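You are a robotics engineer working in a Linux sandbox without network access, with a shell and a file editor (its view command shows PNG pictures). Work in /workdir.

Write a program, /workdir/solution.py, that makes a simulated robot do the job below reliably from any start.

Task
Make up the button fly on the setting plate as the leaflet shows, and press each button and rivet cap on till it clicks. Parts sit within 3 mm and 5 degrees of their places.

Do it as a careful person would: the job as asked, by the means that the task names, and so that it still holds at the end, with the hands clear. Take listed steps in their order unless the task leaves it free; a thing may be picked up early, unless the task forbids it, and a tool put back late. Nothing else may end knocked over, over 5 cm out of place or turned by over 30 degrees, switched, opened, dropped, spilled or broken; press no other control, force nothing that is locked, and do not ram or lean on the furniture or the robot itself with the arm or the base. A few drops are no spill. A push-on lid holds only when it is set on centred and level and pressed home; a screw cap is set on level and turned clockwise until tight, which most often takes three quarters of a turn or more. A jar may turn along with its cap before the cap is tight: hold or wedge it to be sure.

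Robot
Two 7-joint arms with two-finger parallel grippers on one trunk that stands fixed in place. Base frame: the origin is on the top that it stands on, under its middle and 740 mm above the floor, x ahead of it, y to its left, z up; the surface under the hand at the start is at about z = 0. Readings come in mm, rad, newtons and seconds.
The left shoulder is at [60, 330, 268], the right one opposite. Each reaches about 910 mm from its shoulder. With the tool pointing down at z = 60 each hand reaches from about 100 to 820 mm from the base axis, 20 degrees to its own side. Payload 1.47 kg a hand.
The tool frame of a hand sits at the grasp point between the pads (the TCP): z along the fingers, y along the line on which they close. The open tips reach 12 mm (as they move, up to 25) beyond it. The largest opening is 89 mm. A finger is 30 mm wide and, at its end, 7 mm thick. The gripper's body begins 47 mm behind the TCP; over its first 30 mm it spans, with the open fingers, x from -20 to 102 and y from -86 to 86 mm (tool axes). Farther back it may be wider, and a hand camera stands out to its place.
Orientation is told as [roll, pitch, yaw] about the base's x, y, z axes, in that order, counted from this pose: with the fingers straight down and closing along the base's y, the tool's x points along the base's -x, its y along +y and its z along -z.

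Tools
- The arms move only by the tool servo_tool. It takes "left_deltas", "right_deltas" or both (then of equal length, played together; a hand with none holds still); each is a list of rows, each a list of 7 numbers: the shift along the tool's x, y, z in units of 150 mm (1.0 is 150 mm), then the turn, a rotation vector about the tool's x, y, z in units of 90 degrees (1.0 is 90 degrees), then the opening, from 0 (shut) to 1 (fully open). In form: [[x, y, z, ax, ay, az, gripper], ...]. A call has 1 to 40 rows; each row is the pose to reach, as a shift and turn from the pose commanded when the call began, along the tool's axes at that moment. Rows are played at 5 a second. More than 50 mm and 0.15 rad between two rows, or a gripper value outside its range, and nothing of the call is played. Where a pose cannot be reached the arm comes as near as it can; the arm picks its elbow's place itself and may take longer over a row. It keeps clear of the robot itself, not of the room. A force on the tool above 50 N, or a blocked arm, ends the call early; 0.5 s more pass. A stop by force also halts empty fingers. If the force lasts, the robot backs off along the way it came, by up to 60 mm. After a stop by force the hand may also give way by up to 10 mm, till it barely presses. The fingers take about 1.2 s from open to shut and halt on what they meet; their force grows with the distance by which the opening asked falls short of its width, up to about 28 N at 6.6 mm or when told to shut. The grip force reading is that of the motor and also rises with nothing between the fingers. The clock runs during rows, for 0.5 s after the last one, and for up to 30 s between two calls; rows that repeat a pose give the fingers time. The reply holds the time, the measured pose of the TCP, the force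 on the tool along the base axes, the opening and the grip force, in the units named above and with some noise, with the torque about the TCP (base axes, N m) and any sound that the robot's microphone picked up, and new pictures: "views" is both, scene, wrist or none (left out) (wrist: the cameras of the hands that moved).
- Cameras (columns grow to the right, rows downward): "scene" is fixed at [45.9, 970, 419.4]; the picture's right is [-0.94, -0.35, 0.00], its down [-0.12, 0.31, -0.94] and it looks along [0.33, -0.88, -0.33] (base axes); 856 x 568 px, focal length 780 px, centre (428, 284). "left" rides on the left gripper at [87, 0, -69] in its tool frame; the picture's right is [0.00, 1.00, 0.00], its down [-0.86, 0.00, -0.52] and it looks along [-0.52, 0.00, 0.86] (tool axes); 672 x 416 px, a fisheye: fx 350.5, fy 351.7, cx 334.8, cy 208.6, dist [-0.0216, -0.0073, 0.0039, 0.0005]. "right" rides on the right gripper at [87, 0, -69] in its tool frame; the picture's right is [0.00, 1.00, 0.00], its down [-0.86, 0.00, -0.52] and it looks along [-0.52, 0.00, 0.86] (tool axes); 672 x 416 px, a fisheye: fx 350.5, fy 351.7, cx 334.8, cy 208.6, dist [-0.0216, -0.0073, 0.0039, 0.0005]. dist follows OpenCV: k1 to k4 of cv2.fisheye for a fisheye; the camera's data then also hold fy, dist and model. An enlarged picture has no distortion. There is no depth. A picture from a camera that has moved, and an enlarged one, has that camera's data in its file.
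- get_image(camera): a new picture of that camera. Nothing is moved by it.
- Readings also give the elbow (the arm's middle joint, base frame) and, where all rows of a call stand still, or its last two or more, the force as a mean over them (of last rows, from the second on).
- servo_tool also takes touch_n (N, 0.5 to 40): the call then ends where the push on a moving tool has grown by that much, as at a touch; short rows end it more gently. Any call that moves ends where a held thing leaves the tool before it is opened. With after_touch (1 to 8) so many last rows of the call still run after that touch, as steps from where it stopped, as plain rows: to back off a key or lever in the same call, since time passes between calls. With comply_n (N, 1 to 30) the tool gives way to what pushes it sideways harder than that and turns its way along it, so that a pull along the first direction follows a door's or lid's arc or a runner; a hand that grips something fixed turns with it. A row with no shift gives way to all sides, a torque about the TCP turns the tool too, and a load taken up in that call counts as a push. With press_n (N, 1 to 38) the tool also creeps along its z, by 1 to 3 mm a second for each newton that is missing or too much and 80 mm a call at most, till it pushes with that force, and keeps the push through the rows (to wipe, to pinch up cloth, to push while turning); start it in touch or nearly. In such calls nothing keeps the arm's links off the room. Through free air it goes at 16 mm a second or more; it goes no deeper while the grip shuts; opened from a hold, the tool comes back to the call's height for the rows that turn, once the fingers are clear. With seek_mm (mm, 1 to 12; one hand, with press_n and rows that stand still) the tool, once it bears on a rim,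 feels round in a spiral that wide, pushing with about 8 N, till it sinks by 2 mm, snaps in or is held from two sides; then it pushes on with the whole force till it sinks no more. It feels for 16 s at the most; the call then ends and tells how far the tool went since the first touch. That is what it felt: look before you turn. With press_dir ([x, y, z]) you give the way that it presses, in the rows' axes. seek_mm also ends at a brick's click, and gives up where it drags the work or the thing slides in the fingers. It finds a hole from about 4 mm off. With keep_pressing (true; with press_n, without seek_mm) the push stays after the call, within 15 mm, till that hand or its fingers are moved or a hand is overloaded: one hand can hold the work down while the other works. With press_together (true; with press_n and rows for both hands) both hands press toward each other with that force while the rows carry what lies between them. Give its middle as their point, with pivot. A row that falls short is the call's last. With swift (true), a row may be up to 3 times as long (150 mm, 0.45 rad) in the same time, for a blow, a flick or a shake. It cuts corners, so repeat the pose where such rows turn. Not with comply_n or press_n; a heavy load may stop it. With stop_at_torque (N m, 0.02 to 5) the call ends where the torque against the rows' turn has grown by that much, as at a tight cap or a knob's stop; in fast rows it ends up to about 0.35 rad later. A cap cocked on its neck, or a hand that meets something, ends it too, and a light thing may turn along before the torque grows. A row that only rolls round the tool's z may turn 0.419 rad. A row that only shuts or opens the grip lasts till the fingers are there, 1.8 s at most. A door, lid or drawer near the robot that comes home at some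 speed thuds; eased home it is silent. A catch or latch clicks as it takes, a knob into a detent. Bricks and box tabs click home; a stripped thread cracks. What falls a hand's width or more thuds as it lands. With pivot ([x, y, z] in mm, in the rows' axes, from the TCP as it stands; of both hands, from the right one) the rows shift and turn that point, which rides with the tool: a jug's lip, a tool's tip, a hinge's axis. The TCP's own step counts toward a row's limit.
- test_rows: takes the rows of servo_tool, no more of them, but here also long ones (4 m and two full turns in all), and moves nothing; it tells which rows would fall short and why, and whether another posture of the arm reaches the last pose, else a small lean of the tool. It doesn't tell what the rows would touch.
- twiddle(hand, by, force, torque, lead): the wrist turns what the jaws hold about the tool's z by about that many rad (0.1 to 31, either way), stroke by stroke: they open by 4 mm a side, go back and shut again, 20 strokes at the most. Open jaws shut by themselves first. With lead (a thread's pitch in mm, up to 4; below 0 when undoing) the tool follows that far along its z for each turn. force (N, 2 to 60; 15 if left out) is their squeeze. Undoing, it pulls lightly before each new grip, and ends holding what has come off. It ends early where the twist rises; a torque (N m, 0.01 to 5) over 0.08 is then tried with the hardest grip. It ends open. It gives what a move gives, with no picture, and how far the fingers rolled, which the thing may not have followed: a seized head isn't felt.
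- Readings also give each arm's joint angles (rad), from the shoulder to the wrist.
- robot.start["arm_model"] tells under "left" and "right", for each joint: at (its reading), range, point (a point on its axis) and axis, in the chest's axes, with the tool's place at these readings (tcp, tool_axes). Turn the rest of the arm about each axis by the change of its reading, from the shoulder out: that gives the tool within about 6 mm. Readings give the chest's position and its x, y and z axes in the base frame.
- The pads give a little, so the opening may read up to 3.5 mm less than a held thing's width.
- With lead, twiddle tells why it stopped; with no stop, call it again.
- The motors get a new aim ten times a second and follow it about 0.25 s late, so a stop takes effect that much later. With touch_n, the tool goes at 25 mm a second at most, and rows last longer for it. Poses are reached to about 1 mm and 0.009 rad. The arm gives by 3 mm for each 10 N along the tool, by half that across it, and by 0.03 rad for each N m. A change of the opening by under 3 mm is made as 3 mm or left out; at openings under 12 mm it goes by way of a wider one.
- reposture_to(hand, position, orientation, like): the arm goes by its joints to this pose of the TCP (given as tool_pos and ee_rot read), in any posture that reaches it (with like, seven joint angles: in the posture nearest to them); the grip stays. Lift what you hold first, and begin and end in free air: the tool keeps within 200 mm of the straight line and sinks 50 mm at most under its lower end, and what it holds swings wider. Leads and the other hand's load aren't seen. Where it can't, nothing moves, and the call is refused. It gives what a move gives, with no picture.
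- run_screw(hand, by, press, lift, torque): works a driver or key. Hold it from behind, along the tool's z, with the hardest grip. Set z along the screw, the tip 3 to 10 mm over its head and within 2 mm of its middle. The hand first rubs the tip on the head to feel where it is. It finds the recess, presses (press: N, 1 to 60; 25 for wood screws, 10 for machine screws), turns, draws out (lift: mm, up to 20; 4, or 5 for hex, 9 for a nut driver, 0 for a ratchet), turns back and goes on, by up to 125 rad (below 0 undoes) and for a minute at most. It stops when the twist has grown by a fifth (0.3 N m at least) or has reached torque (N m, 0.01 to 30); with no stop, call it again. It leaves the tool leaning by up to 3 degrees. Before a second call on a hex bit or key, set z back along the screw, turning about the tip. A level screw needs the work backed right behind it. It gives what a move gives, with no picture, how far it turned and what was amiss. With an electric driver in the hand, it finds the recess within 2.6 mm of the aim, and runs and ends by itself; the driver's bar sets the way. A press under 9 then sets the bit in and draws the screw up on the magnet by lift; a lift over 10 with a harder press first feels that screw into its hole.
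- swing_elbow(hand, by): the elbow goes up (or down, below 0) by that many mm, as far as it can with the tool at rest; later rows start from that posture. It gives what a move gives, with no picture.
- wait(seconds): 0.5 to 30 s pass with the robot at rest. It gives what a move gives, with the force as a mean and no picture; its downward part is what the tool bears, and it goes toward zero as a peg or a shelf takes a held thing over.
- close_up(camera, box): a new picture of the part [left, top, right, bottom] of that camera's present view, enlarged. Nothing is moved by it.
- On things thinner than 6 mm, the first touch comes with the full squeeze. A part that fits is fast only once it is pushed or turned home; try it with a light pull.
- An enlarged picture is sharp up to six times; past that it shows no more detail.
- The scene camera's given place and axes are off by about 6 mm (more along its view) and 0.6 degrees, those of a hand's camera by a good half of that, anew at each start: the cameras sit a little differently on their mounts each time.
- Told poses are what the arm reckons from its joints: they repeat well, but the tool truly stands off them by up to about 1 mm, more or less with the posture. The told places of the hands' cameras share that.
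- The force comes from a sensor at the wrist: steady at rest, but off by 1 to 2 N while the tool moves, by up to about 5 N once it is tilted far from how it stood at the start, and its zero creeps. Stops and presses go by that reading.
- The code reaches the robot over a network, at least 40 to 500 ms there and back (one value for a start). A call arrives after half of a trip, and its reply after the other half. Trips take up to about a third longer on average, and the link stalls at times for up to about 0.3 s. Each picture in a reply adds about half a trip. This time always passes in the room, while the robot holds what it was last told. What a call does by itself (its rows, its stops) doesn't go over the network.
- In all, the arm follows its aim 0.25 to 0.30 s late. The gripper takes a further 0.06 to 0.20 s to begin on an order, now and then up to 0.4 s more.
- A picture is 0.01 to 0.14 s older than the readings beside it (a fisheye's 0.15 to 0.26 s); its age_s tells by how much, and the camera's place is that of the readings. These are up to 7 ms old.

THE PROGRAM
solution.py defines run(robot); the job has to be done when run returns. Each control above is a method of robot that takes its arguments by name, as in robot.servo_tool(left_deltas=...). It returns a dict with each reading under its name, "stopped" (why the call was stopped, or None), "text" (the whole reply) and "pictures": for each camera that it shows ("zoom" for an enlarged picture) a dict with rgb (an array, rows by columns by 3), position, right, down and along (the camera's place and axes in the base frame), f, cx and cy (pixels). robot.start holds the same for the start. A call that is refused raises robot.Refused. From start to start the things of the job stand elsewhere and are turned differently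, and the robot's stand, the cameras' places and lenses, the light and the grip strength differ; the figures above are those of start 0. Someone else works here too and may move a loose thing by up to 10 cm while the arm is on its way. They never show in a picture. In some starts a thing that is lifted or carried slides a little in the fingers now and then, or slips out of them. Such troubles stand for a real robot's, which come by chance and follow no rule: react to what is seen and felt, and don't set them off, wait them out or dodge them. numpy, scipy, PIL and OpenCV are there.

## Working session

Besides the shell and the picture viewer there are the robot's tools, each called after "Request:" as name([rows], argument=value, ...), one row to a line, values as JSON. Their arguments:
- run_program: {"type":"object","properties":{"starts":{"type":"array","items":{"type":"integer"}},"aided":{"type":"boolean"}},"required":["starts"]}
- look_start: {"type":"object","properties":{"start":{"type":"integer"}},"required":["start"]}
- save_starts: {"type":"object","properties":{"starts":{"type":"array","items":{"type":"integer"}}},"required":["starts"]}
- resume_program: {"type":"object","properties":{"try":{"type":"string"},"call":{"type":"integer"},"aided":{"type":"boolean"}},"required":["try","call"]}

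Start 0 reads:
clock: 0.0
left_tool_pos: [372.3, 120.5, 347.2]
left_ee_rot: [0.0, 0.0, -0.002]
left_contact_force: [-0.1, 0.0, 0.1]
left_moment: [0.0, -0.01, 0.0]
left_width: 88.8
left_gripper_force: 0.0
left_joint angles: [1.012, -0.37, -0.339, 2.044, -0.122, 1.449, -2.435]
left_elbow: [43.1, 389.8, 559.1]
right_tool_pos: [417.7, -199.2, 265.8]
right_ee_rot: [0.0, 0.0, 0.0]
right_contact_force: [0.0, -0.1, 0.1]
right_moment: [0.01, 0.0, 0.0]
right_width: 88.8
right_gripper_force: 0.1
right_joint angles: [0.6, -0.33, -0.222, 2.257, -0.077, 1.21, -2.723]
right_elbow: [28.0, -366.0, 562.0]
chest position: [0.1, 0.1, 268.1]
chest axes: [[1.0, 0.0004, 0.0], [-0.0004, 1.0, 0.0], [0.0, 0.0, 1.0]]
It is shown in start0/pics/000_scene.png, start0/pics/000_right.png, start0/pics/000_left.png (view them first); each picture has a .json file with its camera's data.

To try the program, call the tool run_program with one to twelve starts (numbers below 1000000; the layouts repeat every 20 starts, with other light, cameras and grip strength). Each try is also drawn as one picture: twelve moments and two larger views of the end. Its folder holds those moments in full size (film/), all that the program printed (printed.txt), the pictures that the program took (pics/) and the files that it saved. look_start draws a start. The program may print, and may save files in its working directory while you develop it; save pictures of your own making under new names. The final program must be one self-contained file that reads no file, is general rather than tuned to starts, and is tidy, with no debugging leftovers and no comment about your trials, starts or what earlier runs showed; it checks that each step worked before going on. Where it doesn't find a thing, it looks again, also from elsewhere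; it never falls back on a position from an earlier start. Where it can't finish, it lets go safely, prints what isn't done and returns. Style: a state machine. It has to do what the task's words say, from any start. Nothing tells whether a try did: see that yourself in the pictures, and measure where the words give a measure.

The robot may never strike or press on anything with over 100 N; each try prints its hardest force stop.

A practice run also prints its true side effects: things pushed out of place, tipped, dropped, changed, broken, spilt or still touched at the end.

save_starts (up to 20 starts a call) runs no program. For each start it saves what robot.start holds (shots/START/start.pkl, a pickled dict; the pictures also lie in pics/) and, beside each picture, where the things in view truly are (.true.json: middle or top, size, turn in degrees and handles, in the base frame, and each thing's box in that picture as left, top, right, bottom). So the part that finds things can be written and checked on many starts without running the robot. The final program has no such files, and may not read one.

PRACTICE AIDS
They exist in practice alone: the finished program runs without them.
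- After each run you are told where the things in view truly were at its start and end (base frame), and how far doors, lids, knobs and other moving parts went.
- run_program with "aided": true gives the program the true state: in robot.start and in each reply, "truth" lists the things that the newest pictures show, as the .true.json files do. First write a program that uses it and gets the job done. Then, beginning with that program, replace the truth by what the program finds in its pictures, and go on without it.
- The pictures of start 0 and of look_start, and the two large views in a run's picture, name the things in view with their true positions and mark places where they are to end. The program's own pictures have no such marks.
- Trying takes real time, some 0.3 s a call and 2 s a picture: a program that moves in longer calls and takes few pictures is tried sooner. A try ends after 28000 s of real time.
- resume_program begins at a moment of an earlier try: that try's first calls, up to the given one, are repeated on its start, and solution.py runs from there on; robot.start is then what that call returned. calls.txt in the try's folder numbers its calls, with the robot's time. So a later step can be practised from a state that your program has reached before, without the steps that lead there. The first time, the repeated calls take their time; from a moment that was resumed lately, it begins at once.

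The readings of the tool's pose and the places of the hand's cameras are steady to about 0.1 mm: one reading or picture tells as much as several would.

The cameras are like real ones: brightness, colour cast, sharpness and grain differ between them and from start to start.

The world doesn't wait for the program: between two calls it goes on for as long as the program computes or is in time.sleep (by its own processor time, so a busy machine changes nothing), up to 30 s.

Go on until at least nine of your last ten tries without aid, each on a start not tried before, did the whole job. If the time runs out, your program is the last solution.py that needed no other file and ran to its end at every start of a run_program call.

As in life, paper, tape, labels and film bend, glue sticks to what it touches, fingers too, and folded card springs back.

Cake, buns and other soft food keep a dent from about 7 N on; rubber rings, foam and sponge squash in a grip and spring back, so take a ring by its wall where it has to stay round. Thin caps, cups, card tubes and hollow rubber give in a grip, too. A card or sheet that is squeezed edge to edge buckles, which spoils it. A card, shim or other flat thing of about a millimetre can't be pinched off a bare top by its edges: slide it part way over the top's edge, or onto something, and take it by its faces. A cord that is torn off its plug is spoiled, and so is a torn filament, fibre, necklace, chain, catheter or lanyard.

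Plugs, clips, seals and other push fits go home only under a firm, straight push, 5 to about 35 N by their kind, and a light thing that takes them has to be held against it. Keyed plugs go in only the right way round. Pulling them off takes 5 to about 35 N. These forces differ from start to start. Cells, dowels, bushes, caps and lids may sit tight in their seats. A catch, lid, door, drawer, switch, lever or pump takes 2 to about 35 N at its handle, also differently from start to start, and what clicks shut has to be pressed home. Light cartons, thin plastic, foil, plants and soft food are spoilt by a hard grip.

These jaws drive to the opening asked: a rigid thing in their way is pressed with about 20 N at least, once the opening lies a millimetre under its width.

```bash
cd /workdir; ls -laR . | head -50; cat start0/pics/*.json; nproc; free -g
```

```text
.:
total 16
drwxr-xr-x  4 agent agent 4096 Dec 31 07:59 .
drwxr-xr-x 22 root  root  4096 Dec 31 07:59 ..
drwxr-xr-x  2 agent agent 4096 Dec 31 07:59 pics
drwxr-xr-x  3 agent agent 4096 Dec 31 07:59 start0

./pics:
total 8
drwxr-xr-x 2 agent agent 4096 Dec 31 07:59 .
drwxr-xr-x 4 agent agent 4096 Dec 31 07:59 ..

./start0:
total 12
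drwxr-xr-x 3 agent agent 4096 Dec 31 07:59 .
drwxr-xr-x 4 agent agent 4096 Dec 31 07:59 ..
drwxr-xr-x 2 agent agent 4096 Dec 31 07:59 pics

./start0/pics:
total 1344
drwxr-xr-x 2 agent agent   4096 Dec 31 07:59 .
drwxr-xr-x 3 agent agent   4096 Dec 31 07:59 ..
-rw-r--r-- 1 agent agent    270 Jan  1  1970 000_left.json
-rw-r--r-- 1 agent agent 357002 Jan  1  1970 000_left.png
-rw-r--r-- 1 agent agent    269 Jan  1  1970 000_right.json
-rw-r--r-- 1 agent agent 332606 Jan  1  1970 000_right.png
-rw-r--r-- 1 agent agent    194 Jan  1  1970 000_scene.json
-rw-r--r-- 1 agent agent 655765 Jan  1  1970 000_scene.png
{"position": [284.2, 121.9, 415.3], "right": [0.0014, 1.0, 0.0001], "down": [0.8566, -0.0013, 0.5159], "along": [0.5159, -0.0006, -0.8566], "f": 350.5, "cx": 334.8, "cy": 208.6, "fy": 351.7, "dist": [-0.0216, -0.0073, 0.0039, 0.0005], "model": "fisheye", "age_s": 0.214}{"position": [330.2, -198.0, 335.0], "right": [0.0008, 1.0, -0.0], "down": [0.8568, -0.0006, 0.5156], "along": [0.5156, -0.0005, -0.8568], "f": 350.5, "cx": 334.8, "cy": 208.6, "fy": 351.7, "dist": [-0.0216, -0.0073, 0.0039, 0.0005], "model": "fisheye", "age_s": 0.187}{"position": [45.9, 970.0, 419.4], "right": [-0.9361, -0.3518, 0.0], "down": [-0.1178, 0.3135, -0.9423], "along": [0.3315, -0.882, -0.3349], "f": 780.3, "cx": 428.0, "cy": 284.0, "age_s": 0.033}2
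               total        used        free      shared  buff/cache   available
Mem:               3           0           3           0           0           3
Swap:              0           0           0
```

View /workdir/start0/pics/000_scene.png

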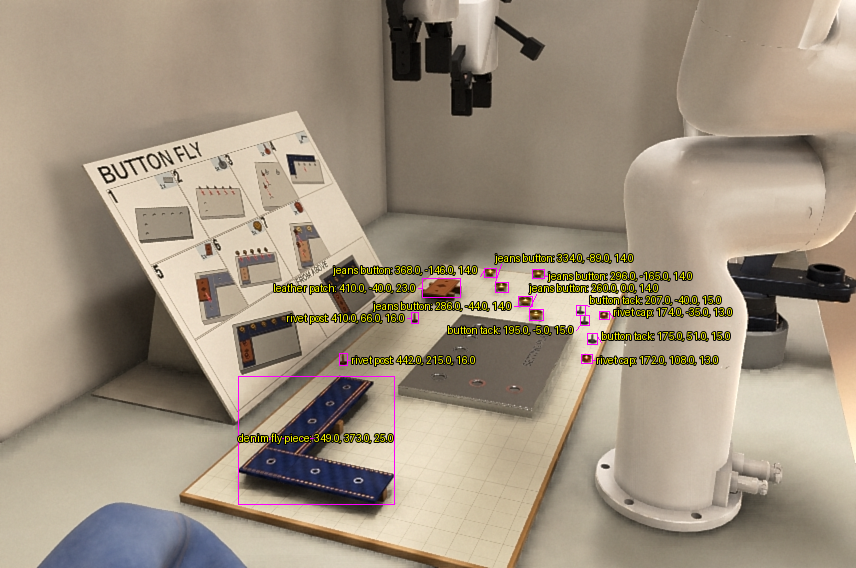

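View /workdir/start0/pics/000_right.png

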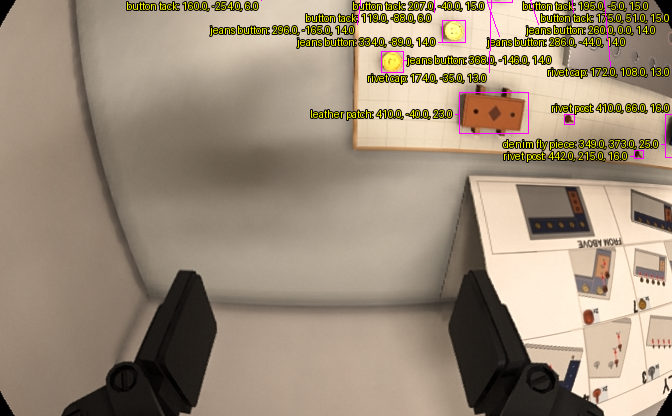

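View /workdir/start0/pics/000_left.png

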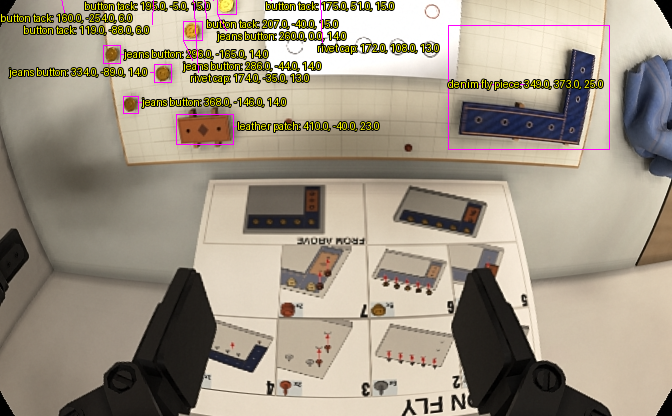

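Request:
save_starts(starts=[0,1,2,3,4,5,6,7,8,9,10,11,12,13,14,15,16,17,18,19])

```text
shots/0: start.pkl, pics/000_scene.true.json, pics/000_right.true.json, pics/000_left.true.json
shots/1: start.pkl, pics/000_scene.true.json, pics/000_right.true.json, pics/000_left.true.json
shots/2: start.pkl, pics/000_scene.true.json, pics/000_right.true.json, pics/000_left.true.json
shots/3: start.pkl, pics/000_scene.true.json, pics/000_right.true.json, pics/000_left.true.json
shots/4: start.pkl, pics/000_scene.true.json, pics/000_right.true.json, pics/000_left.true.json
shots/5: start.pkl, pics/000_scene.true.json, pics/000_right.true.json, pics/000_left.true.json
shots/6: start.pkl, pics/000_scene.true.json, pics/000_right.true.json, pics/000_left.true.json
shots/7: start.pkl, pics/000_scene.true.json, pics/000_right.true.json, pics/000_left.true.json
shots/8: start.pkl, pics/000_scene.true.json, pics/000_right.true.json, pics/000_left.true.json
shots/9: start.pkl, pics/000_scene.true.json, pics/000_right.true.json, pics/000_left.true.json
shots/10: start.pkl, pics/000_scene.true.json, pics/000_right.true.json, pics/000_left.true.json
shots/11: start.pkl, pics/000_scene.true.json, pics/000_right.true.json, pics/000_left.true.json
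shots/12: start.pkl, pics/000_scene.true.json, pics/000_right.true.json, pics/000_left.true.json
shots/13: start.pkl, pics/000_scene.true.json, pics/000_right.true.json, pics/000_left.true.json
shots/14: start.pkl, pics/000_scene.true.json, pics/000_right.true.json, pics/000_left.true.json
shots/15: start.pkl, pics/000_scene.true.json, pics/000_right.true.json, pics/000_left.true.json
shots/16: start.pkl, pics/000_scene.true.json, pics/000_right.true.json, pics/000_left.true.json
shots/17: start.pkl, pics/000_scene.true.json, pics/000_right.true.json, pics/000_left.true.json
shots/18: start.pkl, pics/000_scene.true.json, pics/000_right.true.json, pics/000_left.true.json
shots/19: start.pkl, pics/000_scene.true.json, pics/000_right.true.json, pics/000_left.true.json
```

```bash
cd /workdir; ls shots/0 shots/0/pics; cat shots/0/pics/000_scene.true.json; echo; cat shots/0/pics/000_left.true.json; python3 -c "
import pickle
d=pickle.load(open('shots/0/start.pkl','rb'))
for k,v in d.items():
    if k!='pictures': print(k,':',v)
for k,v in d['pictures'].items(): print(k,{a:(b if a!='rgb' else b.shape) for a,b in v.items()})
"; python3 -c "import cv2,scipy,numpy,sys;print(cv2.__version__,scipy.__version__,numpy.__version__,sys.version)"; pip list 2>/dev/null
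```

```text
shots/0:
pics
start.pkl

shots/0/pics:
000_left.json
000_left.png
000_left.true.json
000_right.json
000_right.png
000_right.true.json
000_scene.json
000_scene.png
000_scene.true.json
{"time_s": 0.0, "things": [{"name": "button tack", "centre": [195.0, -5.0, 15.0], "size": [12.0, 12.0, 12.0], "yaw": -90.0, "tilt": 0, "foot_top_z": [9.0, 21.0], "box": [580, 315, 589, 325]}, {"name": "button tack", "centre": [207.0, -40.0, 15.0], "size": [12.0, 12.0, 12.0], "yaw": -90.0, "tilt": 0, "foot_top_z": [9.0, 21.0], "box": [576, 305, 585, 315]}, {"name": "button tack", "centre": [175.0, 51.0, 15.0], "size": [12.0, 12.0, 12.0], "yaw": 143.0, "tilt": 0, "foot_top_z": [9.0, 21.0], "box": [587, 333, 597, 344]}, {"name": "button tack", "centre": [160.0, -254.0, 6.0], "size": [12.0, 12.0, 12.0], "yaw": -168.0, "tilt": 0, "foot_top_z": [0.0, 12.0]}, {"name": "button tack", "centre": [119.0, -88.0, 6.0], "size": [12.0, 12.0, 12.0], "yaw": -116.0, "tilt": 0, "foot_top_z": [0.0, 12.0]}, {"name": "rivet post", "centre": [442.0, 215.0, 16.0], "size": [10.0, 10.0, 14.0], "yaw": -3.0, "tilt": 0, "foot_top_z": [9.0, 23.0], "box": [339, 353, 347, 365]}, {"name": "rivet post", "centre": [410.0, 66.0, 16.0], "size": [10.0, 10.0, 14.0], "yaw": 9.0, "tilt": 0, "foot_top_z": [9.0, 23.0], "box": [411, 312, 418, 323]}, {"name": "denim fly piece", "centre": [349.0, 373.0, 25.0], "size": [196.0, 133.0, 4.0], "yaw": -90.0, "tilt": 0, "foot_top_z": [23.0, 27.0], "box": [238, 376, 394, 504]}, {"name": "leather patch", "centre": [410.0, -40.0, 23.0], "size": [34.0, 68.0, 3.0], "yaw": 0.0, "tilt": 0, "foot_top_z": [21.0, 24.0], "box": [422, 278, 460, 297]}, {"name": "jeans button", "centre": [260.0, 0.0, 14.0], "size": [19.0, 19.0, 10.0], "yaw": -90.0, "tilt": 0, "foot_top_z": [9.0, 20.0], "box": [529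, 309, 543, 320]}, {"name": "jeans button", "centre": [296.0, -165.0, 14.0], "size": [19.0, 19.0, 10.0], "yaw": -21.0, "tilt": 0, "foot_top_z": [9.0, 20.0], "box": [532, 269, 544, 278]}, {"name": "jeans button", "centre": [286.0, -44.0, 14.0], "size": [19.0, 19.0, 10.0], "yaw": -25.0, "tilt": 0, "foot_top_z": [9.0, 20.0], "box": [518, 296, 532, 306]}, {"name": "jeans button", "centre": [368.0, -146.0, 14.0], "size": [19.0, 19.0, 10.0], "yaw": -168.0, "tilt": 0, "foot_top_z": [9.0, 20.0], "box": [484, 268, 496, 277]}, {"name": "jeans button", "centre": [334.0, -89.0, 14.0], "size": [19.0, 19.0, 10.0], "yaw": -128.0, "tilt": 0, "foot_top_z": [9.0, 20.0], "box": [495, 282, 508, 292]}, {"name": "rivet cap", "centre": [172.0, 108.0, 13.0], "size": [12.0, 12.0, 7.0], "yaw": 134.0, "tilt": 0, "foot_top_z": [9.0, 16.0], "box": [581, 354, 592, 363]}, {"name": "rivet cap", "centre": [174.0, -35.0, 13.0], "size": [12.0, 12.0, 7.0], "yaw": 4.0, "tilt": 0, "foot_top_z": [9.0, 16.0], "box": [599, 311, 609, 319]}]}
{"time_s": 0.0, "things": [{"name": "button tack", "centre": [195.0, -5.0, 15.0], "size": [12.0, 12.0, 12.0], "yaw": -90.0, "tilt": 0, "foot_top_z": [9.0, 21.0], "box": [217, -52, 229, -41]}, {"name": "button tack", "centre": [207.0, -40.0, 15.0], "size": [12.0, 12.0, 12.0], "yaw": -90.0, "tilt": 0, "foot_top_z": [9.0, 21.0], "box": [189, -38, 202, -26]}, {"name": "button tack", "centre": [175.0, 51.0, 15.0], "size": [12.0, 12.0, 12.0], "yaw": 143.0, "tilt": 0, "foot_top_z": [9.0, 21.0], "box": [265, -73, 278, -62]}, {"name": "button tack", "centre": [160.0, -254.0, 6.0], "size": [12.0, 12.0, 12.0], "yaw": -168.0, "tilt": 0, "foot_top_z": [0.0, 12.0], "box": [58, -30, 71, -16]}, {"name": "button tack", "centre": [119.0, -88.0, 6.0], "size": [12.0, 12.0, 12.0], "yaw": -116.0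, "tilt": 0, "foot_top_z": [0.0, 12.0], "box": [156, -91, 170, -79]}, {"name": "rivet post", "centre": [442.0, 215.0, 16.0], "size": [10.0, 10.0, 14.0], "yaw": -3.0, "tilt": 0, "foot_top_z": [9.0, 23.0]}, {"name": "rivet post", "centre": [410.0, 66.0, 16.0], "size": [10.0, 10.0, 14.0], "yaw": 9.0, "tilt": 0, "foot_top_z": [9.0, 23.0]}, {"name": "denim fly piece", "centre": [349.0, 373.0, 25.0], "size": [196.0, 133.0, 4.0], "yaw": -90.0, "tilt": 0, "foot_top_z": [23.0, 27.0], "box": [448, 25, 609, 149]}, {"name": "leather patch", "centre": [410.0, -40.0, 23.0], "size": [34.0, 68.0, 3.0], "yaw": 0.0, "tilt": 0, "foot_top_z": [21.0, 24.0], "box": [176, 114, 233, 144]}, {"name": "jeans button", "centre": [260.0, 0.0, 14.0], "size": [19.0, 19.0, 10.0], "yaw": -90.0, "tilt": 0, "foot_top_z": [9.0, 20.0], "box": [217, -5, 236, 14]}, {"name": "jeans button", "centre": [296.0, -165.0, 14.0], "size": [19.0, 19.0, 10.0], "yaw": -21.0, "tilt": 0, "foot_top_z": [9.0, 20.0], "box": [103, 45, 120, 63]}, {"name": "jeans button", "centre": [286.0, -44.0, 14.0], "size": [19.0, 19.0, 10.0], "yaw": -25.0, "tilt": 0, "foot_top_z": [9.0, 20.0], "box": [183, 21, 202, 40]}, {"name": "jeans button", "centre": [368.0, -146.0, 14.0], "size": [19.0, 19.0, 10.0], "yaw": -168.0, "tilt": 0, "foot_top_z": [9.0, 20.0], "box": [123, 96, 138, 113]}, {"name": "jeans button", "centre": [334.0, -89.0, 14.0], "size": [19.0, 19.0, 10.0], "yaw": -128.0, "tilt": 0, "foot_top_z": [9.0, 20.0], "box": [154, 64, 171, 82]}, {"name": "rivet cap", "centre": [172.0, 108.0, 13.0], "size": [12.0, 12.0, 7.0], "yaw": 134.0, "tilt": 0, "foot_top_z": [9.0, 16.0], "box": [317, -79, 328, -68]}, {"name": "rivet cap", "centre": [174.0, -35.0, 13.0], "size": [12.0, 12.0, 7.0], "yaw": 4.0, "tilt": 0, "foot_top_z": [9.0, 16.0], "box":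 [190, -65, 206, -51]}]}stopped : None
text : clock: 0.0
left_tool_pos: [372.3, 120.5, 347.2]
left_ee_rot: [0.0, 0.0, -0.002]
left_contact_force: [-0.1, 0.0, 0.1]
left_moment: [0.0, -0.01, 0.0]
left_width: 88.8
left_gripper_force: 0.0
left_joint angles: [1.012, -0.37, -0.339, 2.044, -0.122, 1.449, -2.435]
left_elbow: [43.1, 389.8, 559.1]
right_tool_pos: [417.7, -199.2, 265.8]
right_ee_rot: [0.0, 0.0, 0.0]
right_contact_force: [0.0, -0.1, 0.1]
right_moment: [0.01, 0.0, 0.0]
right_width: 88.8
right_gripper_force: 0.1
right_joint angles: [0.6, -0.33, -0.222, 2.257, -0.077, 1.21, -2.723]
right_elbow: [28.0, -366.0, 562.0]
chest position: [0.1, 0.1, 268.1]
chest axes: [[1.0, 0.0004, 0.0], [-0.0004, 1.0, 0.0], [0.0, 0.0, 1.0]]
clock : 0.0
left_tool_pos : [372.3, 120.5, 347.2]
left_ee_rot : [0.0, 0.0, -0.002]
left_contact_force : [-0.1, 0.0, 0.1]
left_moment : [0.0, -0.01, 0.0]
left_width : 88.8
left_gripper_force : 0.0
left_joint angles : [1.012, -0.37, -0.339, 2.044, -0.122, 1.449, -2.435]
left_elbow : [43.1, 389.8, 559.1]
right_tool_pos : [417.7, -199.2, 265.8]
right_ee_rot : [0.0, 0.0, 0.0]
right_contact_force : [0.0, -0.1, 0.1]
right_moment : [0.01, 0.0, 0.0]
right_width : 88.8
right_gripper_force : 0.1
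right_joint angles : [0.6, -0.33, -0.222, 2.257, -0.077, 1.21, -2.723]
right_elbow : [28.0, -366.0, 562.0]
chest position : [0.1, 0.1, 268.1]
chest axes : [[1.0, 0.0004, 0.0], [-0.0004, 1.0, 0.0], [0.0, 0.0, 1.0]]
arm_model : {'left': {'at': [1.01159, -0.37001, -0.33929, 2.04413, -0.12182, 1.4488, -2.43439], 'range': [[-3.05433, 3.05433], [-2.02458, 2.05949], [-3.05433, 3.05433], [-0.05236, 3.15905], [-3.05433, 3.05433], [-1.65806, 3.10669], [-3.05433, 3.05433]], 'point': [[60.0, 330.0, 0.0], [60.0, 330.0, 0.0], [3.8, 419.8, 273.2], [43.1, 390.0, 291.1], [314.4, 169.8, 325.9], [314.4, 169.8, 325.9], [372.2, 120.3, 228.9]], 'axis': [[0.0, 0.0, -1.0], [0.8477, 0.5305, 0.0], [0.1918, -0.3065, -0.9323], [0.6347, 0.7633, -0.1204], [-0.7537, 0.6459, 0.1215], [0.6507, 0.7593, 0.0002], [-0.0004, 0.0001, 1.0]], 'slides': [False, False, False, False, False, False, False], 'tcp': [372.2, 120.3, 79.1], 'tool_axes': [[-1.0, 0.0014, -0.0004], [0.0014, 1.0, -0.0001], [0.0004, -0.0001, -1.0]]}, 'right': {'at': [0.60004, -0.33004, -0.22096, 2.25619, -0.0761, 1.20899, -2.72341], 'range': [[-3.05433, 3.05433], [-2.02458, 2.05949], [-3.05433, 3.05433], [-0.05236, 3.15905], [-3.05433, 3.05433], [-1.65806, 3.10669], [-3.05433, 3.05433]], 'point': [[60.0, -330.0, 0.0], [60.0, -330.0, 0.0], [-18.4, -383.6, 277.2], [28.1, -365.7, 293.8], [348.3, -230.1, 244.8], [348.3, -230.1, 244.8], [417.8, -199.3, 147.8]], 'axis': [[0.0, 0.0, 1.0], [-0.5647, 0.8253, 0.0], [-0.2674, -0.183, 0.9461], [-0.3799, 0.9223, 0.071], [0.8548, 0.3793, -0.3541], [-0.4057, 0.914, -0.0001], [-0.0002, -0.0002, -1.0]], 'slides': [False, False, False, False, False, False, False], 'tcp': [417.7, -199.3, -2.0], 'tool_axes': [[-1.0, 0.0005, 0.0002], [0.0005, 1.0, -0.0002], [-0.0002, -0.0002, -1.0]]}}
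scene {'position': array([ 45.9, 970. , 419.4]), 'right': array([-0.9361, -0.3518,  0.    ]), 'down': array([-0.1178,  0.3135, -0.9423]), 'along': array([ 0.3315, -0.882 , -0.3349]), 'f': 780.3, 'cx': 428.0, 'cy': 284.0, 'age_s': 0.033, 'rgb': (568, 856, 3)}
right {'position': array([ 330.2, -198. ,  335. ]), 'right': array([ 8.e-04,  1.e+00, -0.e+00]), 'down': array([ 8.568e-01, -6.000e-04,  5.156e-01]), 'along': array([ 5.156e-01, -5.000e-04, -8.568e-01]), 'f': 350.5, 'cx': 334.8, 'cy': 208.6, 'fy': 351.7, 'dist': array([-0.0216, -0.0073,  0.0039,  0.0005]), 'model': 'fisheye', 'age_s': 0.187, 'rgb': (416, 672, 3)}
left {'position': array([284.2, 121.9, 415.3]), 'right': array([1.4e-03, 1.0e+00, 1.0e-04]), 'down': array([ 0.8566, -0.0013,  0.5159]), 'along': array([ 5.159e-01, -6.000e-04, -8.566e-01]), 'f': 350.5, 'cx': 334.8, 'cy': 208.6, 'fy': 351.7, 'dist': array([-0.0216, -0.0073,  0.0039,  0.0005]), 'model': 'fisheye', 'age_s': 0.214, 'rgb': (416, 672, 3)}
4.12.0 1.16.1 2.3.5 3.13.15 (main, Aug  5 2026, 12:25:43) [GCC 15.3.0]
```

```bash
cd /workdir; mkdir -p dev; cat > dev/mont.py <<'E'
import cv2,sys,numpy as np
def mont(ims,cols,scale=1.0):
    ims=[cv2.resize(i,None,fx=scale,fy=scale,interpolation=cv2.INTER_AREA if scale<1 else cv2.INTER_CUBIC) for i in ims]
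    h=max(i.shape[0] for i in ims);w=max(i.shape[1] for i in ims)
    rows=(len(ims)+cols-1)//cols
    o=np.zeros((rows*h,cols*w,3),np.uint8)
    for k,i in enumerate(ims):
        o[k//cols*h:k//cols*h+i.shape[0],k%cols*w:k%cols*w+i.shape[1]]=i
    return o
if __name__=='__main__':
    out,cols,scale=sys.argv[1],int(sys.argv[2]),float(sys.argv[3])
    ims=[]
    for f in sys.argv[4:]:
        i=cv2.imread(f); cv2.putText(i,f[-30:],(5,20),0,0.6,(0,255,0),2); ims.append(i)
    cv2.imwrite(out,mont(ims,cols,scale))
E
python3 dev/mont.py dev/m1.png 3 0.75 shots/{0,1,2,3,4,5,6,7,8}/pics/000_scene.png
python3 dev/mont.py dev/m2.png 3 0.75 shots/{9,10,11,12,13,14,15,16,17,18,19}/pics/000_scene.png
python3 - <<'E'
import json,pickle
for s in range(20):
    d=pickle.load(open(f'/workdir/shots/{s}/start.pkl','rb'))
    print('==',s,d['left_tool_pos'],d['left_ee_rot'],d['right_tool_pos'],d['right_ee_rot'],d['pictures']['scene']['position'],d['pictures']['scene']['along'],d['pictures']['scene']['f'],d['pictures']['left']['f'], d['chest position'])
    seen={}
    for c in ['scene','left','right']:
        for t in json.load(open(f'/workdir/shots/{s}/pics/000_{c}.true.json'))['things']:
            seen[(t['name'],tuple(t['centre']))]=t
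    by={}
    for (n,c),t in seen.items(): by.setdefault((n,tuple(t['size'])),[]).append(tuple(int(x) for x in c)+((int(t['yaw']),) if 'patch' in n or 'denim' in n else ())+((('tilt',t['tilt']),) if t['tilt'] else ()))
    for k,v in by.items(): print('  ',k,v)
E
```

```text
== 0 [372.3, 120.5, 347.2] [0.0, 0.0, -0.002] [417.7, -199.2, 265.8] [0.0, 0.0, 0.0] [ 45.9 970.  419.4] [ 0.3315 -0.882  -0.3349] 780.3 350.5 [0.1, 0.1, 268.1]
   ('button tack', (12.0, 12.0, 12.0)) [(195, -5, 15), (207, -40, 15), (175, 51, 15), (160, -254, 6), (119, -88, 6)]
   ('rivet post', (10.0, 10.0, 14.0)) [(442, 215, 16), (410, 66, 16)]
   ('denim fly piece', (196.0, 133.0, 4.0)) [(349, 373, 25, -90)]
   ('leather patch', (34.0, 68.0, 3.0)) [(410, -40, 23, 0)]
   ('jeans button', (19.0, 19.0, 10.0)) [(260, 0, 14), (296, -165, 14), (286, -44, 14), (368, -146, 14), (334, -89, 14)]
   ('rivet cap', (12.0, 12.0, 7.0)) [(172, 108, 13), (174, -35, 13)]
== 1 [387.2, 56.3, 348.9] [-0.002, -0.001, 0.0] [335.8, -201.3, 355.8] [0.0, 0.0, 0.002] [-103.3   60.9  994.3] [ 0.4063 -0.0284 -0.9133] 780.3 350.5 [0.0, -0.0, 268.1]
   ('button tack', (12.0, 12.0, 12.0)) [(245, -55, 15), (257, -90, 15), (508, -137, 15), (275, -261, 6), (252, -228, 15)]
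   ('rivet post', (10.0, 10.0, 14.0)) [(405, -35, 16), (498, -7, 16)]
   ('denim fly piece', (196.0, 133.0, 4.0)) [(399, 323, 25, -90)]
   ('leather patch', (34.0, 68.0, 3.0)) [(460, -90, 23, 0)]
   ('jeans button', (19.0, 19.0, 10.0)) [(310, -50, 14), (325, -88, 14), (351, -135, 14), (213, 29, 14), (310, -228, 14)]
   ('rivet cap', (12.0, 12.0, 7.0)) [(473, -242, 4), (390, -243, 4)]
== 2 [442.9, 134.3, 252.3] [0.0, 0.0, 0.002] [437.9, -305.8, 278.7] [0.0, 0.0, 0.0] [  56.9   -4.7 1070.3] [ 0.1942  0.0588 -0.9792] 780.3 350.5 [0.0, 0.1, 268.1]
   ('button tack', (12.0, 12.0, 12.0)) [(195, -5, 15), (207, -40, 15), (326, -147, 15), (193, -190, 6), (225, -190, 6)]
   ('rivet post', (10.0, 10.0, 14.0)) [(391, 64, 16), (326, 25, 16)]
   ('denim fly piece', (196.0, 133.0, 4.0)) [(349, 373, 25, -90)]
   ('leather patch', (34.0, 68.0, 3.0)) [(410, -40, 23, 0)]
   ('jeans button', (19.0, 19.0, 10.0)) [(260, 0, 14), (171, 88, 14), (324, -98, 14), (451, -130, 14), (138, -56, 5, ('tilt', 180))]
   ('rivet cap', (12.0, 12.0, 7.0)) [(435, -183, 6, ('tilt', 90)), (361, -171, 13)]
== 3 [389.9, 36.4, 330.8] [0.0, 0.0, 0.0] [384.6, -257.9, 326.9] [-0.002, 0.0, 0.0] [ -99.2  -52.5 1024.6] [ 0.2844  0.0042 -0.9587] 593.3 350.5 [0.0, -0.2, 268.1]
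   ('button tack', (12.0, 12.0, 12.0)) [(195, -55, 15), (207, -90, 15), (327, -147, 15), (91, -191, 6), (216, -198, 15)]
   ('rivet post', (10.0, 10.0, 14.0)) [(381, 98, 16)]
   ('denim fly piece', (196.0, 133.0, 4.0)) [(350, 323, 25, -90)]
   ('leather patch', (34.0, 68.0, 3.0)) [(410, -90, 23, 0)]
   ('jeans button', (19.0, 19.0, 10.0)) [(260, -50, 14), (437, -151, 14), (175, -94, 14), (269, -125, 14), (413, -217, 14)]
   ('rivet cap', (12.0, 12.0, 7.0)) [(297, -93, 13), (365, -137, 13)]
   ('button fly leaflet', (420.0, 193.0, 265.0)) [(576, 118, 133)]
== 4 [383.5, 79.8, 298.4] [0.0, 0.0, 0.0] [415.6, -359.6, 353.8] [0.0, 0.0, 0.0] [ -2.5 891.1 327.8] [ 0.4504 -0.8658 -0.218 ] 780.3 350.5 [0.2, 0.0, 268.1]
   ('button tack', (12.0, 12.0, 12.0)) [(245, -55, 15), (257, -90, 15), (414, -194, 15), (199, -278, 6), (270, -270, 6)]
   ('rivet post', (10.0, 10.0, 14.0)) [(421, 32, 16), (431, 69, 16)]
   ('denim fly piece', (196.0, 133.0, 4.0)) [(400, 323, 25, -90)]
   ('leather patch', (34.0, 68.0, 3.0)) [(460, -90, 23, 0)]
   ('jeans button', (19.0, 19.0, 10.0)) [(310, -50, 14), (215, 51, 14), (476, -191, 14), (352, -241, 5), (326, -161, 14)]
   ('rivet cap', (12.0, 12.0, 7.0)) [(206, 17, 6, ('tilt', 90)), (382, -134, 13)]
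== 5 [390.5, 34.7, 309.8] [0.0, 0.0, 0.002] [395.5, -395.0, 273.3] [0.0, 0.0, 0.0] [-111.6   95.7 1077.5] [ 0.3863 -0.0893 -0.918 ] 780.3 350.5 [0.2, 0.2, 268.0]
   ('button tack', (12.0, 12.0, 12.0)) [(195, -55, 15), (207, -90, 15), (363, -189, 15), (55, -221, 6), (143, -134, 6)]
   ('rivet post', (10.0, 10.0, 14.0)) [(305, -105, 16), (361, -68, 16)]
   ('denim fly piece', (196.0, 133.0, 4.0)) [(350, 323, 25, -90)]
   ('leather patch', (34.0, 68.0, 3.0)) [(410, -90, 23, 0)]
   ('jeans button', (19.0, 19.0, 10.0)) [(260, -50, 14), (246, -243, 5), (331, -144, 14), (400, -135, 14), (322, -221, 14)]
   ('rivet cap', (12.0, 12.0, 7.0)) [(411, -221, 13), (422, -172, 13)]
== 6 [374.4, 113.8, 315.3] [0.0, 0.0, 0.002] [443.7, -217.5, 274.5] [0.0, 0.0, 0.002] [ -92.7   25.7 1045.2] [ 0.3684  0.0466 -0.9285] 780.3 350.5 [-0.0, -0.0, 267.8]
   ('button tack', (12.0, 12.0, 12.0)) [(195, -5, 15), (207, -40, 15), (269, -174, 15), (69, -154, 6), (123, -160, 6)]
   ('rivet post', (10.0, 10.0, 14.0)) [(458, 195, 16), (474, 13, 3, ('tilt', 110))]
   ('denim fly piece', (196.0, 133.0, 4.0)) [(349, 373, 25, -90)]
   ('leather patch', (34.0, 68.0, 3.0)) [(410, -40, 23, 0)]
   ('jeans button', (19.0, 19.0, 10.0)) [(260, 0, 14), (353, -68, 14), (372, -111, 14), (424, -129, 14), (452, -87, 14)]
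   ('rivet cap', (12.0, 12.0, 7.0)) [(152, -68, 4), (385, -183, 6, ('tilt', 90))]
== 7 [422.1, 189.9, 281.7] [0.0, 0.0, 0.0] [471.0, -251.8, 249.3] [0.0, 0.0, 0.002] [-108.3 -363.2  916.8] [ 0.3543  0.4138 -0.8386] 734.0 350.5 [-0.0, -0.1, 268.1]
   ('button tack', (12.0, 12.0, 12.0)) [(195, -5, 15), (207, -40, 15), (147, -5, 3, ('tilt', 118)), (109, -90, 6), (187, -194, 6)]
   ('rivet post', (10.0, 10.0, 14.0)) [(423, 193, 16), (377, 61, 16)]
   ('denim fly piece', (196.0, 133.0, 4.0)) [(349, 373, 25, -90)]
   ('leather patch', (34.0, 68.0, 3.0)) [(410, -40, 23, 0)]
   ('jeans button', (19.0, 19.0, 10.0)) [(260, 0, 14), (438, -96, 14), (304, -86, 14), (357, -179, 14), (378, -87, 14)]
   ('rivet cap', (12.0, 12.0, 7.0)) [(385, -148, 13), (151, 63, 4)]
== 8 [461.9, -15.6, 350.7] [0.0, 0.001, -0.002] [429.9, -475.3, 268.1] [-0.002, 0.002, 0.002] [ -26.8  -22.4 1076. ] [ 0.2526 -0.0012 -0.9676] 770.0 350.5 [-0.1, -0.1, 268.0]
   ('button tack', (12.0, 12.0, 12.0)) [(195, -105, 15), (207, -140, 15), (364, -202, 15), (218, -316, 6), (58, -225, 6)]
   ('rivet post', (10.0, 10.0, 14.0)) [(421, -65, 16), (454, -149, 16)]
   ('denim fly piece', (196.0, 133.0, 4.0)) [(350, 273, 25, -90)]
   ('leather patch', (34.0, 68.0, 3.0)) [(410, -140, 23, 0)]
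   ('jeans button', (19.0, 19.0, 10.0)) [(260, -100, 14), (301, -139, 14), (149, -132, 5), (439, -224, 14), (300, -84, 14)]
   ('rivet cap', (12.0, 12.0, 7.0)) [(166, -72, 13), (357, -292, 4)]
== 9 [458.3, 62.6, 259.6] [0.0, -0.002, -0.003] [375.7, -270.1, 316.2] [0.0, 0.0, 0.0] [ 18.8 690.5 747.8] [ 0.295  -0.6058 -0.7389] 780.3 350.5 [0.0, -0.1, 268.0]
   ('button tack', (12.0, 12.0, 12.0)) [(245, -55, 15), (257, -90, 15), (469, -197, 15), (281, -265, 6), (174, -182, 6)]
   ('rivet post', (10.0, 10.0, 14.0)) [(521, 217, 7), (472, 0, 16)]
   ('denim fly piece', (196.0, 133.0, 4.0)) [(400, 323, 25, -90)]
   ('leather patch', (34.0, 68.0, 3.0)) [(460, -90, 23, 0)]
   ('jeans button', (19.0, 19.0, 10.0)) [(310, -50, 14), (370, -165, 14), (376, -225, 14), (199, -79, 7, ('tilt', 51)), (302, -148, 14)]
   ('rivet cap', (12.0, 12.0, 7.0)) [(349, -26, 13), (479, -142, 13)]
== 10 [459.5, 49.3, 271.3] [0.002, 0.0, -0.002] [436.8, -328.0, 291.7] [0.0, 0.0, -0.002] [ 43.1 847.3 466.5] [ 0.3923 -0.8247 -0.4074] 758.3 350.5 [0.1, 0.1, 268.0]
   ('button tack', (12.0, 12.0, 12.0)) [(245, -55, 15), (257, -90, 15), (414, -132, 15), (216, -201, 15), (143, -133, 6)]
   ('rivet post', (10.0, 10.0, 14.0)) [(445, 36, 16), (469, -5, 16)]
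   ('denim fly piece', (196.0, 133.0, 4.0)) [(400, 323, 25, -90)]
   ('leather patch', (34.0, 68.0, 3.0)) [(460, -90, 23, 0)]
   ('jeans button', (19.0, 19.0, 10.0)) [(310, -50, 14), (349, -39, 14), (411, -245, 5), (457, -142, 14), (186, -106, 5, ('tilt', 180))]
   ('rivet cap', (12.0, 12.0, 7.0)) [(425, -189, 13), (325, -220, 13)]
== 11 [386.7, 61.3, 292.4] [0.0, 0.0, 0.0] [434.6, -296.6, 280.1] [-0.001, 0.0, 0.0] [ 62.9 757.9 630. ] [ 0.3409 -0.7305 -0.5918] 665.8 350.5 [-0.2, 0.2, 268.0]
   ('button tack', (12.0, 12.0, 12.0)) [(245, -55, 15), (257, -90, 15), (333, -135, 15), (270, -312, 6), (273, -345, 6)]
   ('rivet post', (10.0, 10.0, 14.0)) [(419, 204, 16), (450, 111, 16)]
   ('denim fly piece', (196.0, 133.0, 4.0)) [(399, 323, 25, -90)]
   ('leather patch', (34.0, 68.0, 3.0)) [(460, -90, 23, 0)]
   ('jeans button', (19.0, 19.0, 10.0)) [(310, -50, 14), (433, -170, 14), (491, -214, 14), (395, -212, 14), (517, -130, 7, ('tilt', 53))]
   ('rivet cap', (12.0, 12.0, 7.0)) [(519, -170, 6, ('tilt', 90)), (437, -242, 4)]
== 12 [431.2, 167.3, 246.6] [0.0, 0.0, 0.0] [366.3, -137.9, 343.9] [-0.002, -0.002, 0.002] [  59.2  123.6 1036.5] [ 0.1904 -0.0949 -0.9771] 773.8 350.5 [-0.2, 0.2, 268.2]
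   ('button tack', (12.0, 12.0, 12.0)) [(195, -5, 15), (207, -40, 15), (283, -33, 15), (137, -161, 6), (223, -261, 6)]
   ('rivet post', (10.0, 10.0, 14.0)) [(429, 36, 16), (392, 200, 16)]
   ('denim fly piece', (196.0, 133.0, 4.0)) [(349, 373, 25, -90)]
   ('leather patch', (34.0, 68.0, 3.0)) [(410, -40, 23, 0)]
   ('jeans button', (19.0, 19.0, 10.0)) [(260, 0, 14), (309, -164, 14), (346, -149, 14), (447, -156, 14), (303, -119, 14)]
   ('rivet cap', (12.0, 12.0, 7.0)) [(437, -99, 13), (301, -75, 13)]
== 13 [348.8, 177.8, 353.2] [0.0, 0.0, 0.002] [428.2, -175.8, 273.3] [0.0, 0.0, 0.002] [-72.5 267.3 982. ] [ 0.4222 -0.2189 -0.8797] 780.3 350.5 [0.0, 0.1, 268.1]
   ('button tack', (12.0, 12.0, 12.0)) [(245, -5, 15), (257, -40, 15), (225, 174, 15), (142, -110, 6), (259, -194, 3, ('tilt', 118))]
   ('rivet post', (10.0, 10.0, 14.0)) [(509, 146, 16), (432, 176, 16)]
   ('denim fly piece', (196.0, 133.0, 4.0)) [(399, 373, 25, -90)]
   ('leather patch', (34.0, 68.0, 3.0)) [(460, -40, 23, 0)]
   ('jeans button', (19.0, 19.0, 10.0)) [(310, 0, 14), (377, -179, 14), (211, 14, 14), (432, -78, 14), (428, -162, 14)]
   ('rivet cap', (12.0, 12.0, 7.0)) [(214, 52, 13), (441, -125, 13)]
== 14 [389.1, 45.9, 279.2] [0.0, 0.0, 0.0] [462.6, -345.3, 297.3] [0.0, 0.0, 0.0] [ 18.5 750.1 729.1] [ 0.3317 -0.6433 -0.69  ] 780.3 350.5 [0.2, -0.1, 268.1]
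   ('button tack', (12.0, 12.0, 12.0)) [(195, -55, 15), (207, -90, 15), (175, 100, 15), (211, -238, 6), (169, -181, 15)]
   ('rivet post', (10.0, 10.0, 14.0)) [(389, -2, 16), (410, 84, 16)]
   ('denim fly piece', (196.0, 133.0, 4.0)) [(350, 323, 25, -90)]
   ('leather patch', (34.0, 68.0, 3.0)) [(410, -90, 23, 0)]
   ('jeans button', (19.0, 19.0, 10.0)) [(260, -50, 14), (383, -238, 6, ('tilt', 13)), (153, -42, 7, ('tilt', 53)), (267, -129, 14), (246, -242, 5)]
   ('rivet cap', (12.0, 12.0, 7.0)) [(333, -224, 13), (352, -180, 13)]
== 15 [377.7, 103.8, 343.5] [0.0, 0.0, 0.002] [386.3, -255.1, 294.0] [0.0, 0.0, 0.0] [ -25.6 -341.8  865.5] [ 0.3595  0.3688 -0.8572] 704.0 350.5 [-0.0, 0.2, 268.2]
   ('button tack', (12.0, 12.0, 12.0)) [(245, -55, 15), (257, -90, 15), (224, 27, 15), (278, -238, 8, ('tilt', 38)), (104, -178, 6)]
   ('rivet post', (10.0, 10.0, 14.0)) [(474, 37, 16), (481, 162, 16)]
   ('denim fly piece', (196.0, 133.0, 4.0)) [(399, 323, 25, -90)]
   ('leather patch', (34.0, 68.0, 3.0)) [(460, -90, 23, 0)]
   ('jeans button', (19.0, 19.0, 10.0)) [(310, -50, 14), (216, -104, 14), (502, -135, 14), (400, -197, 14), (315, -238, 6, ('tilt', 13))]
   ('rivet cap', (12.0, 12.0, 7.0)) [(422, -129, 13), (357, -215, 13)]
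== 16 [386.1, 65.9, 324.0] [-0.002, 0.002, 0.007] [382.6, -259.3, 349.9] [0.002, 0.002, 0.0] [ 14.6 697.3 698.5] [ 0.3859 -0.6234 -0.68  ] 780.3 350.5 [-0.0, 0.0, 268.1]
   ('button tack', (12.0, 12.0, 12.0)) [(245, -55, 15), (257, -90, 15), (353, -67, 15), (290, -272, 6), (178, -328, 6)]
   ('rivet post', (10.0, 10.0, 14.0)) [(411, -90, 16), (509, -37, 16)]
   ('denim fly piece', (196.0, 133.0, 4.0)) [(399, 323, 25, -90)]
   ('leather patch', (34.0, 68.0, 3.0)) [(460, -90, 23, 0)]
   ('jeans button', (19.0, 19.0, 10.0)) [(310, -50, 14), (368, -186, 14), (359, -132, 14), (488, -129, 14), (472, -183, 14)]
   ('rivet cap', (12.0, 12.0, 7.0)) [(398, -234, 6, ('tilt', 90)), (423, -154, 13)]
== 17 [438.8, 146.4, 275.2] [0.007, -0.003, -0.004] [358.3, -157.9, 355.6] [0.0, 0.0, 0.0] [ -97.8 -364.3  825.5] [ 0.3535  0.5005 -0.7903] 770.7 350.5 [0.0, -0.0, 268.1]
   ('button tack', (12.0, 12.0, 12.0)) [(195, -5, 15), (207, -40, 15), (153, -16, 6), (150, -101, 6), (235, -120, 15)]
   ('rivet post', (10.0, 10.0, 14.0)) [(433, 61, 16), (381, 69, 16)]
   ('denim fly piece', (196.0, 133.0, 4.0)) [(350, 373, 25, -90)]
   ('leather patch', (34.0, 68.0, 3.0)) [(410, -40, 23, 0)]
   ('jeans button', (19.0, 19.0, 10.0)) [(260, 0, 14), (164, 169, 14), (443, -101, 14), (354, -194, 5), (393, -139, 14)]
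   ('rivet cap', (12.0, 12.0, 7.0)) [(149, 24, 4), (310, -105, 13)]
== 18 [373.3, 117.9, 355.9] [0.0, 0.0, -0.002] [406.1, -221.1, 317.3] [-0.002, 0.002, 0.0] [127.4 720.8 705. ] [ 0.2912 -0.6465 -0.7052] 732.7 350.5 [0.0, -0.2, 268.0]
   ('button tack', (12.0, 12.0, 12.0)) [(245, -55, 15), (257, -90, 15), (413, -189, 15), (219, -141, 15), (193, -298, 6)]
   ('rivet post', (10.0, 10.0, 14.0)) [(443, 197, 16), (458, 102, 16)]
   ('denim fly piece', (196.0, 133.0, 4.0)) [(400, 323, 25, -90)]
   ('leather patch', (34.0, 68.0, 3.0)) [(460, -90, 23, 0)]
   ('jeans button', (19.0, 19.0, 10.0)) [(310, -50, 14), (355, -58, 14), (297, -241, 5), (198, -73, 5), (260, -131, 14)]
   ('rivet cap', (12.0, 12.0, 7.0)) [(494, -161, 13), (514, -115, 6, ('tilt', 90))]
== 19 [437.3, 151.9, 281.8] [0.0, -0.002, -0.002] [352.6, -170.7, 351.6] [0.0, 0.0, 0.002] [  14.3  134.3 1099.6] [ 0.3005 -0.0684 -0.9513] 717.5 350.5 [-0.2, -0.1, 268.0]
   ('button tack', (12.0, 12.0, 12.0)) [(195, -5, 15), (207, -40, 15), (148, -65, 6), (66, -102, 6), (134, -132, 6)]
   ('rivet post', (10.0, 10.0, 14.0)) [(451, 177, 16), (326, 19, 16)]
   ('denim fly piece', (196.0, 133.0, 4.0)) [(349, 373, 25, -90)]
   ('leather patch', (34.0, 68.0, 3.0)) [(410, -40, 23, 0)]
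   ('jeans button', (19.0, 19.0, 10.0)) [(260, 0, 14), (396, -191, 7, ('tilt', 53)), (435, -135, 14), (545, -114, 5), (379, -85, 14)]
   ('rivet cap', (12.0, 12.0, 7.0)) [(325, -140, 13), (272, -158, 13)]
```

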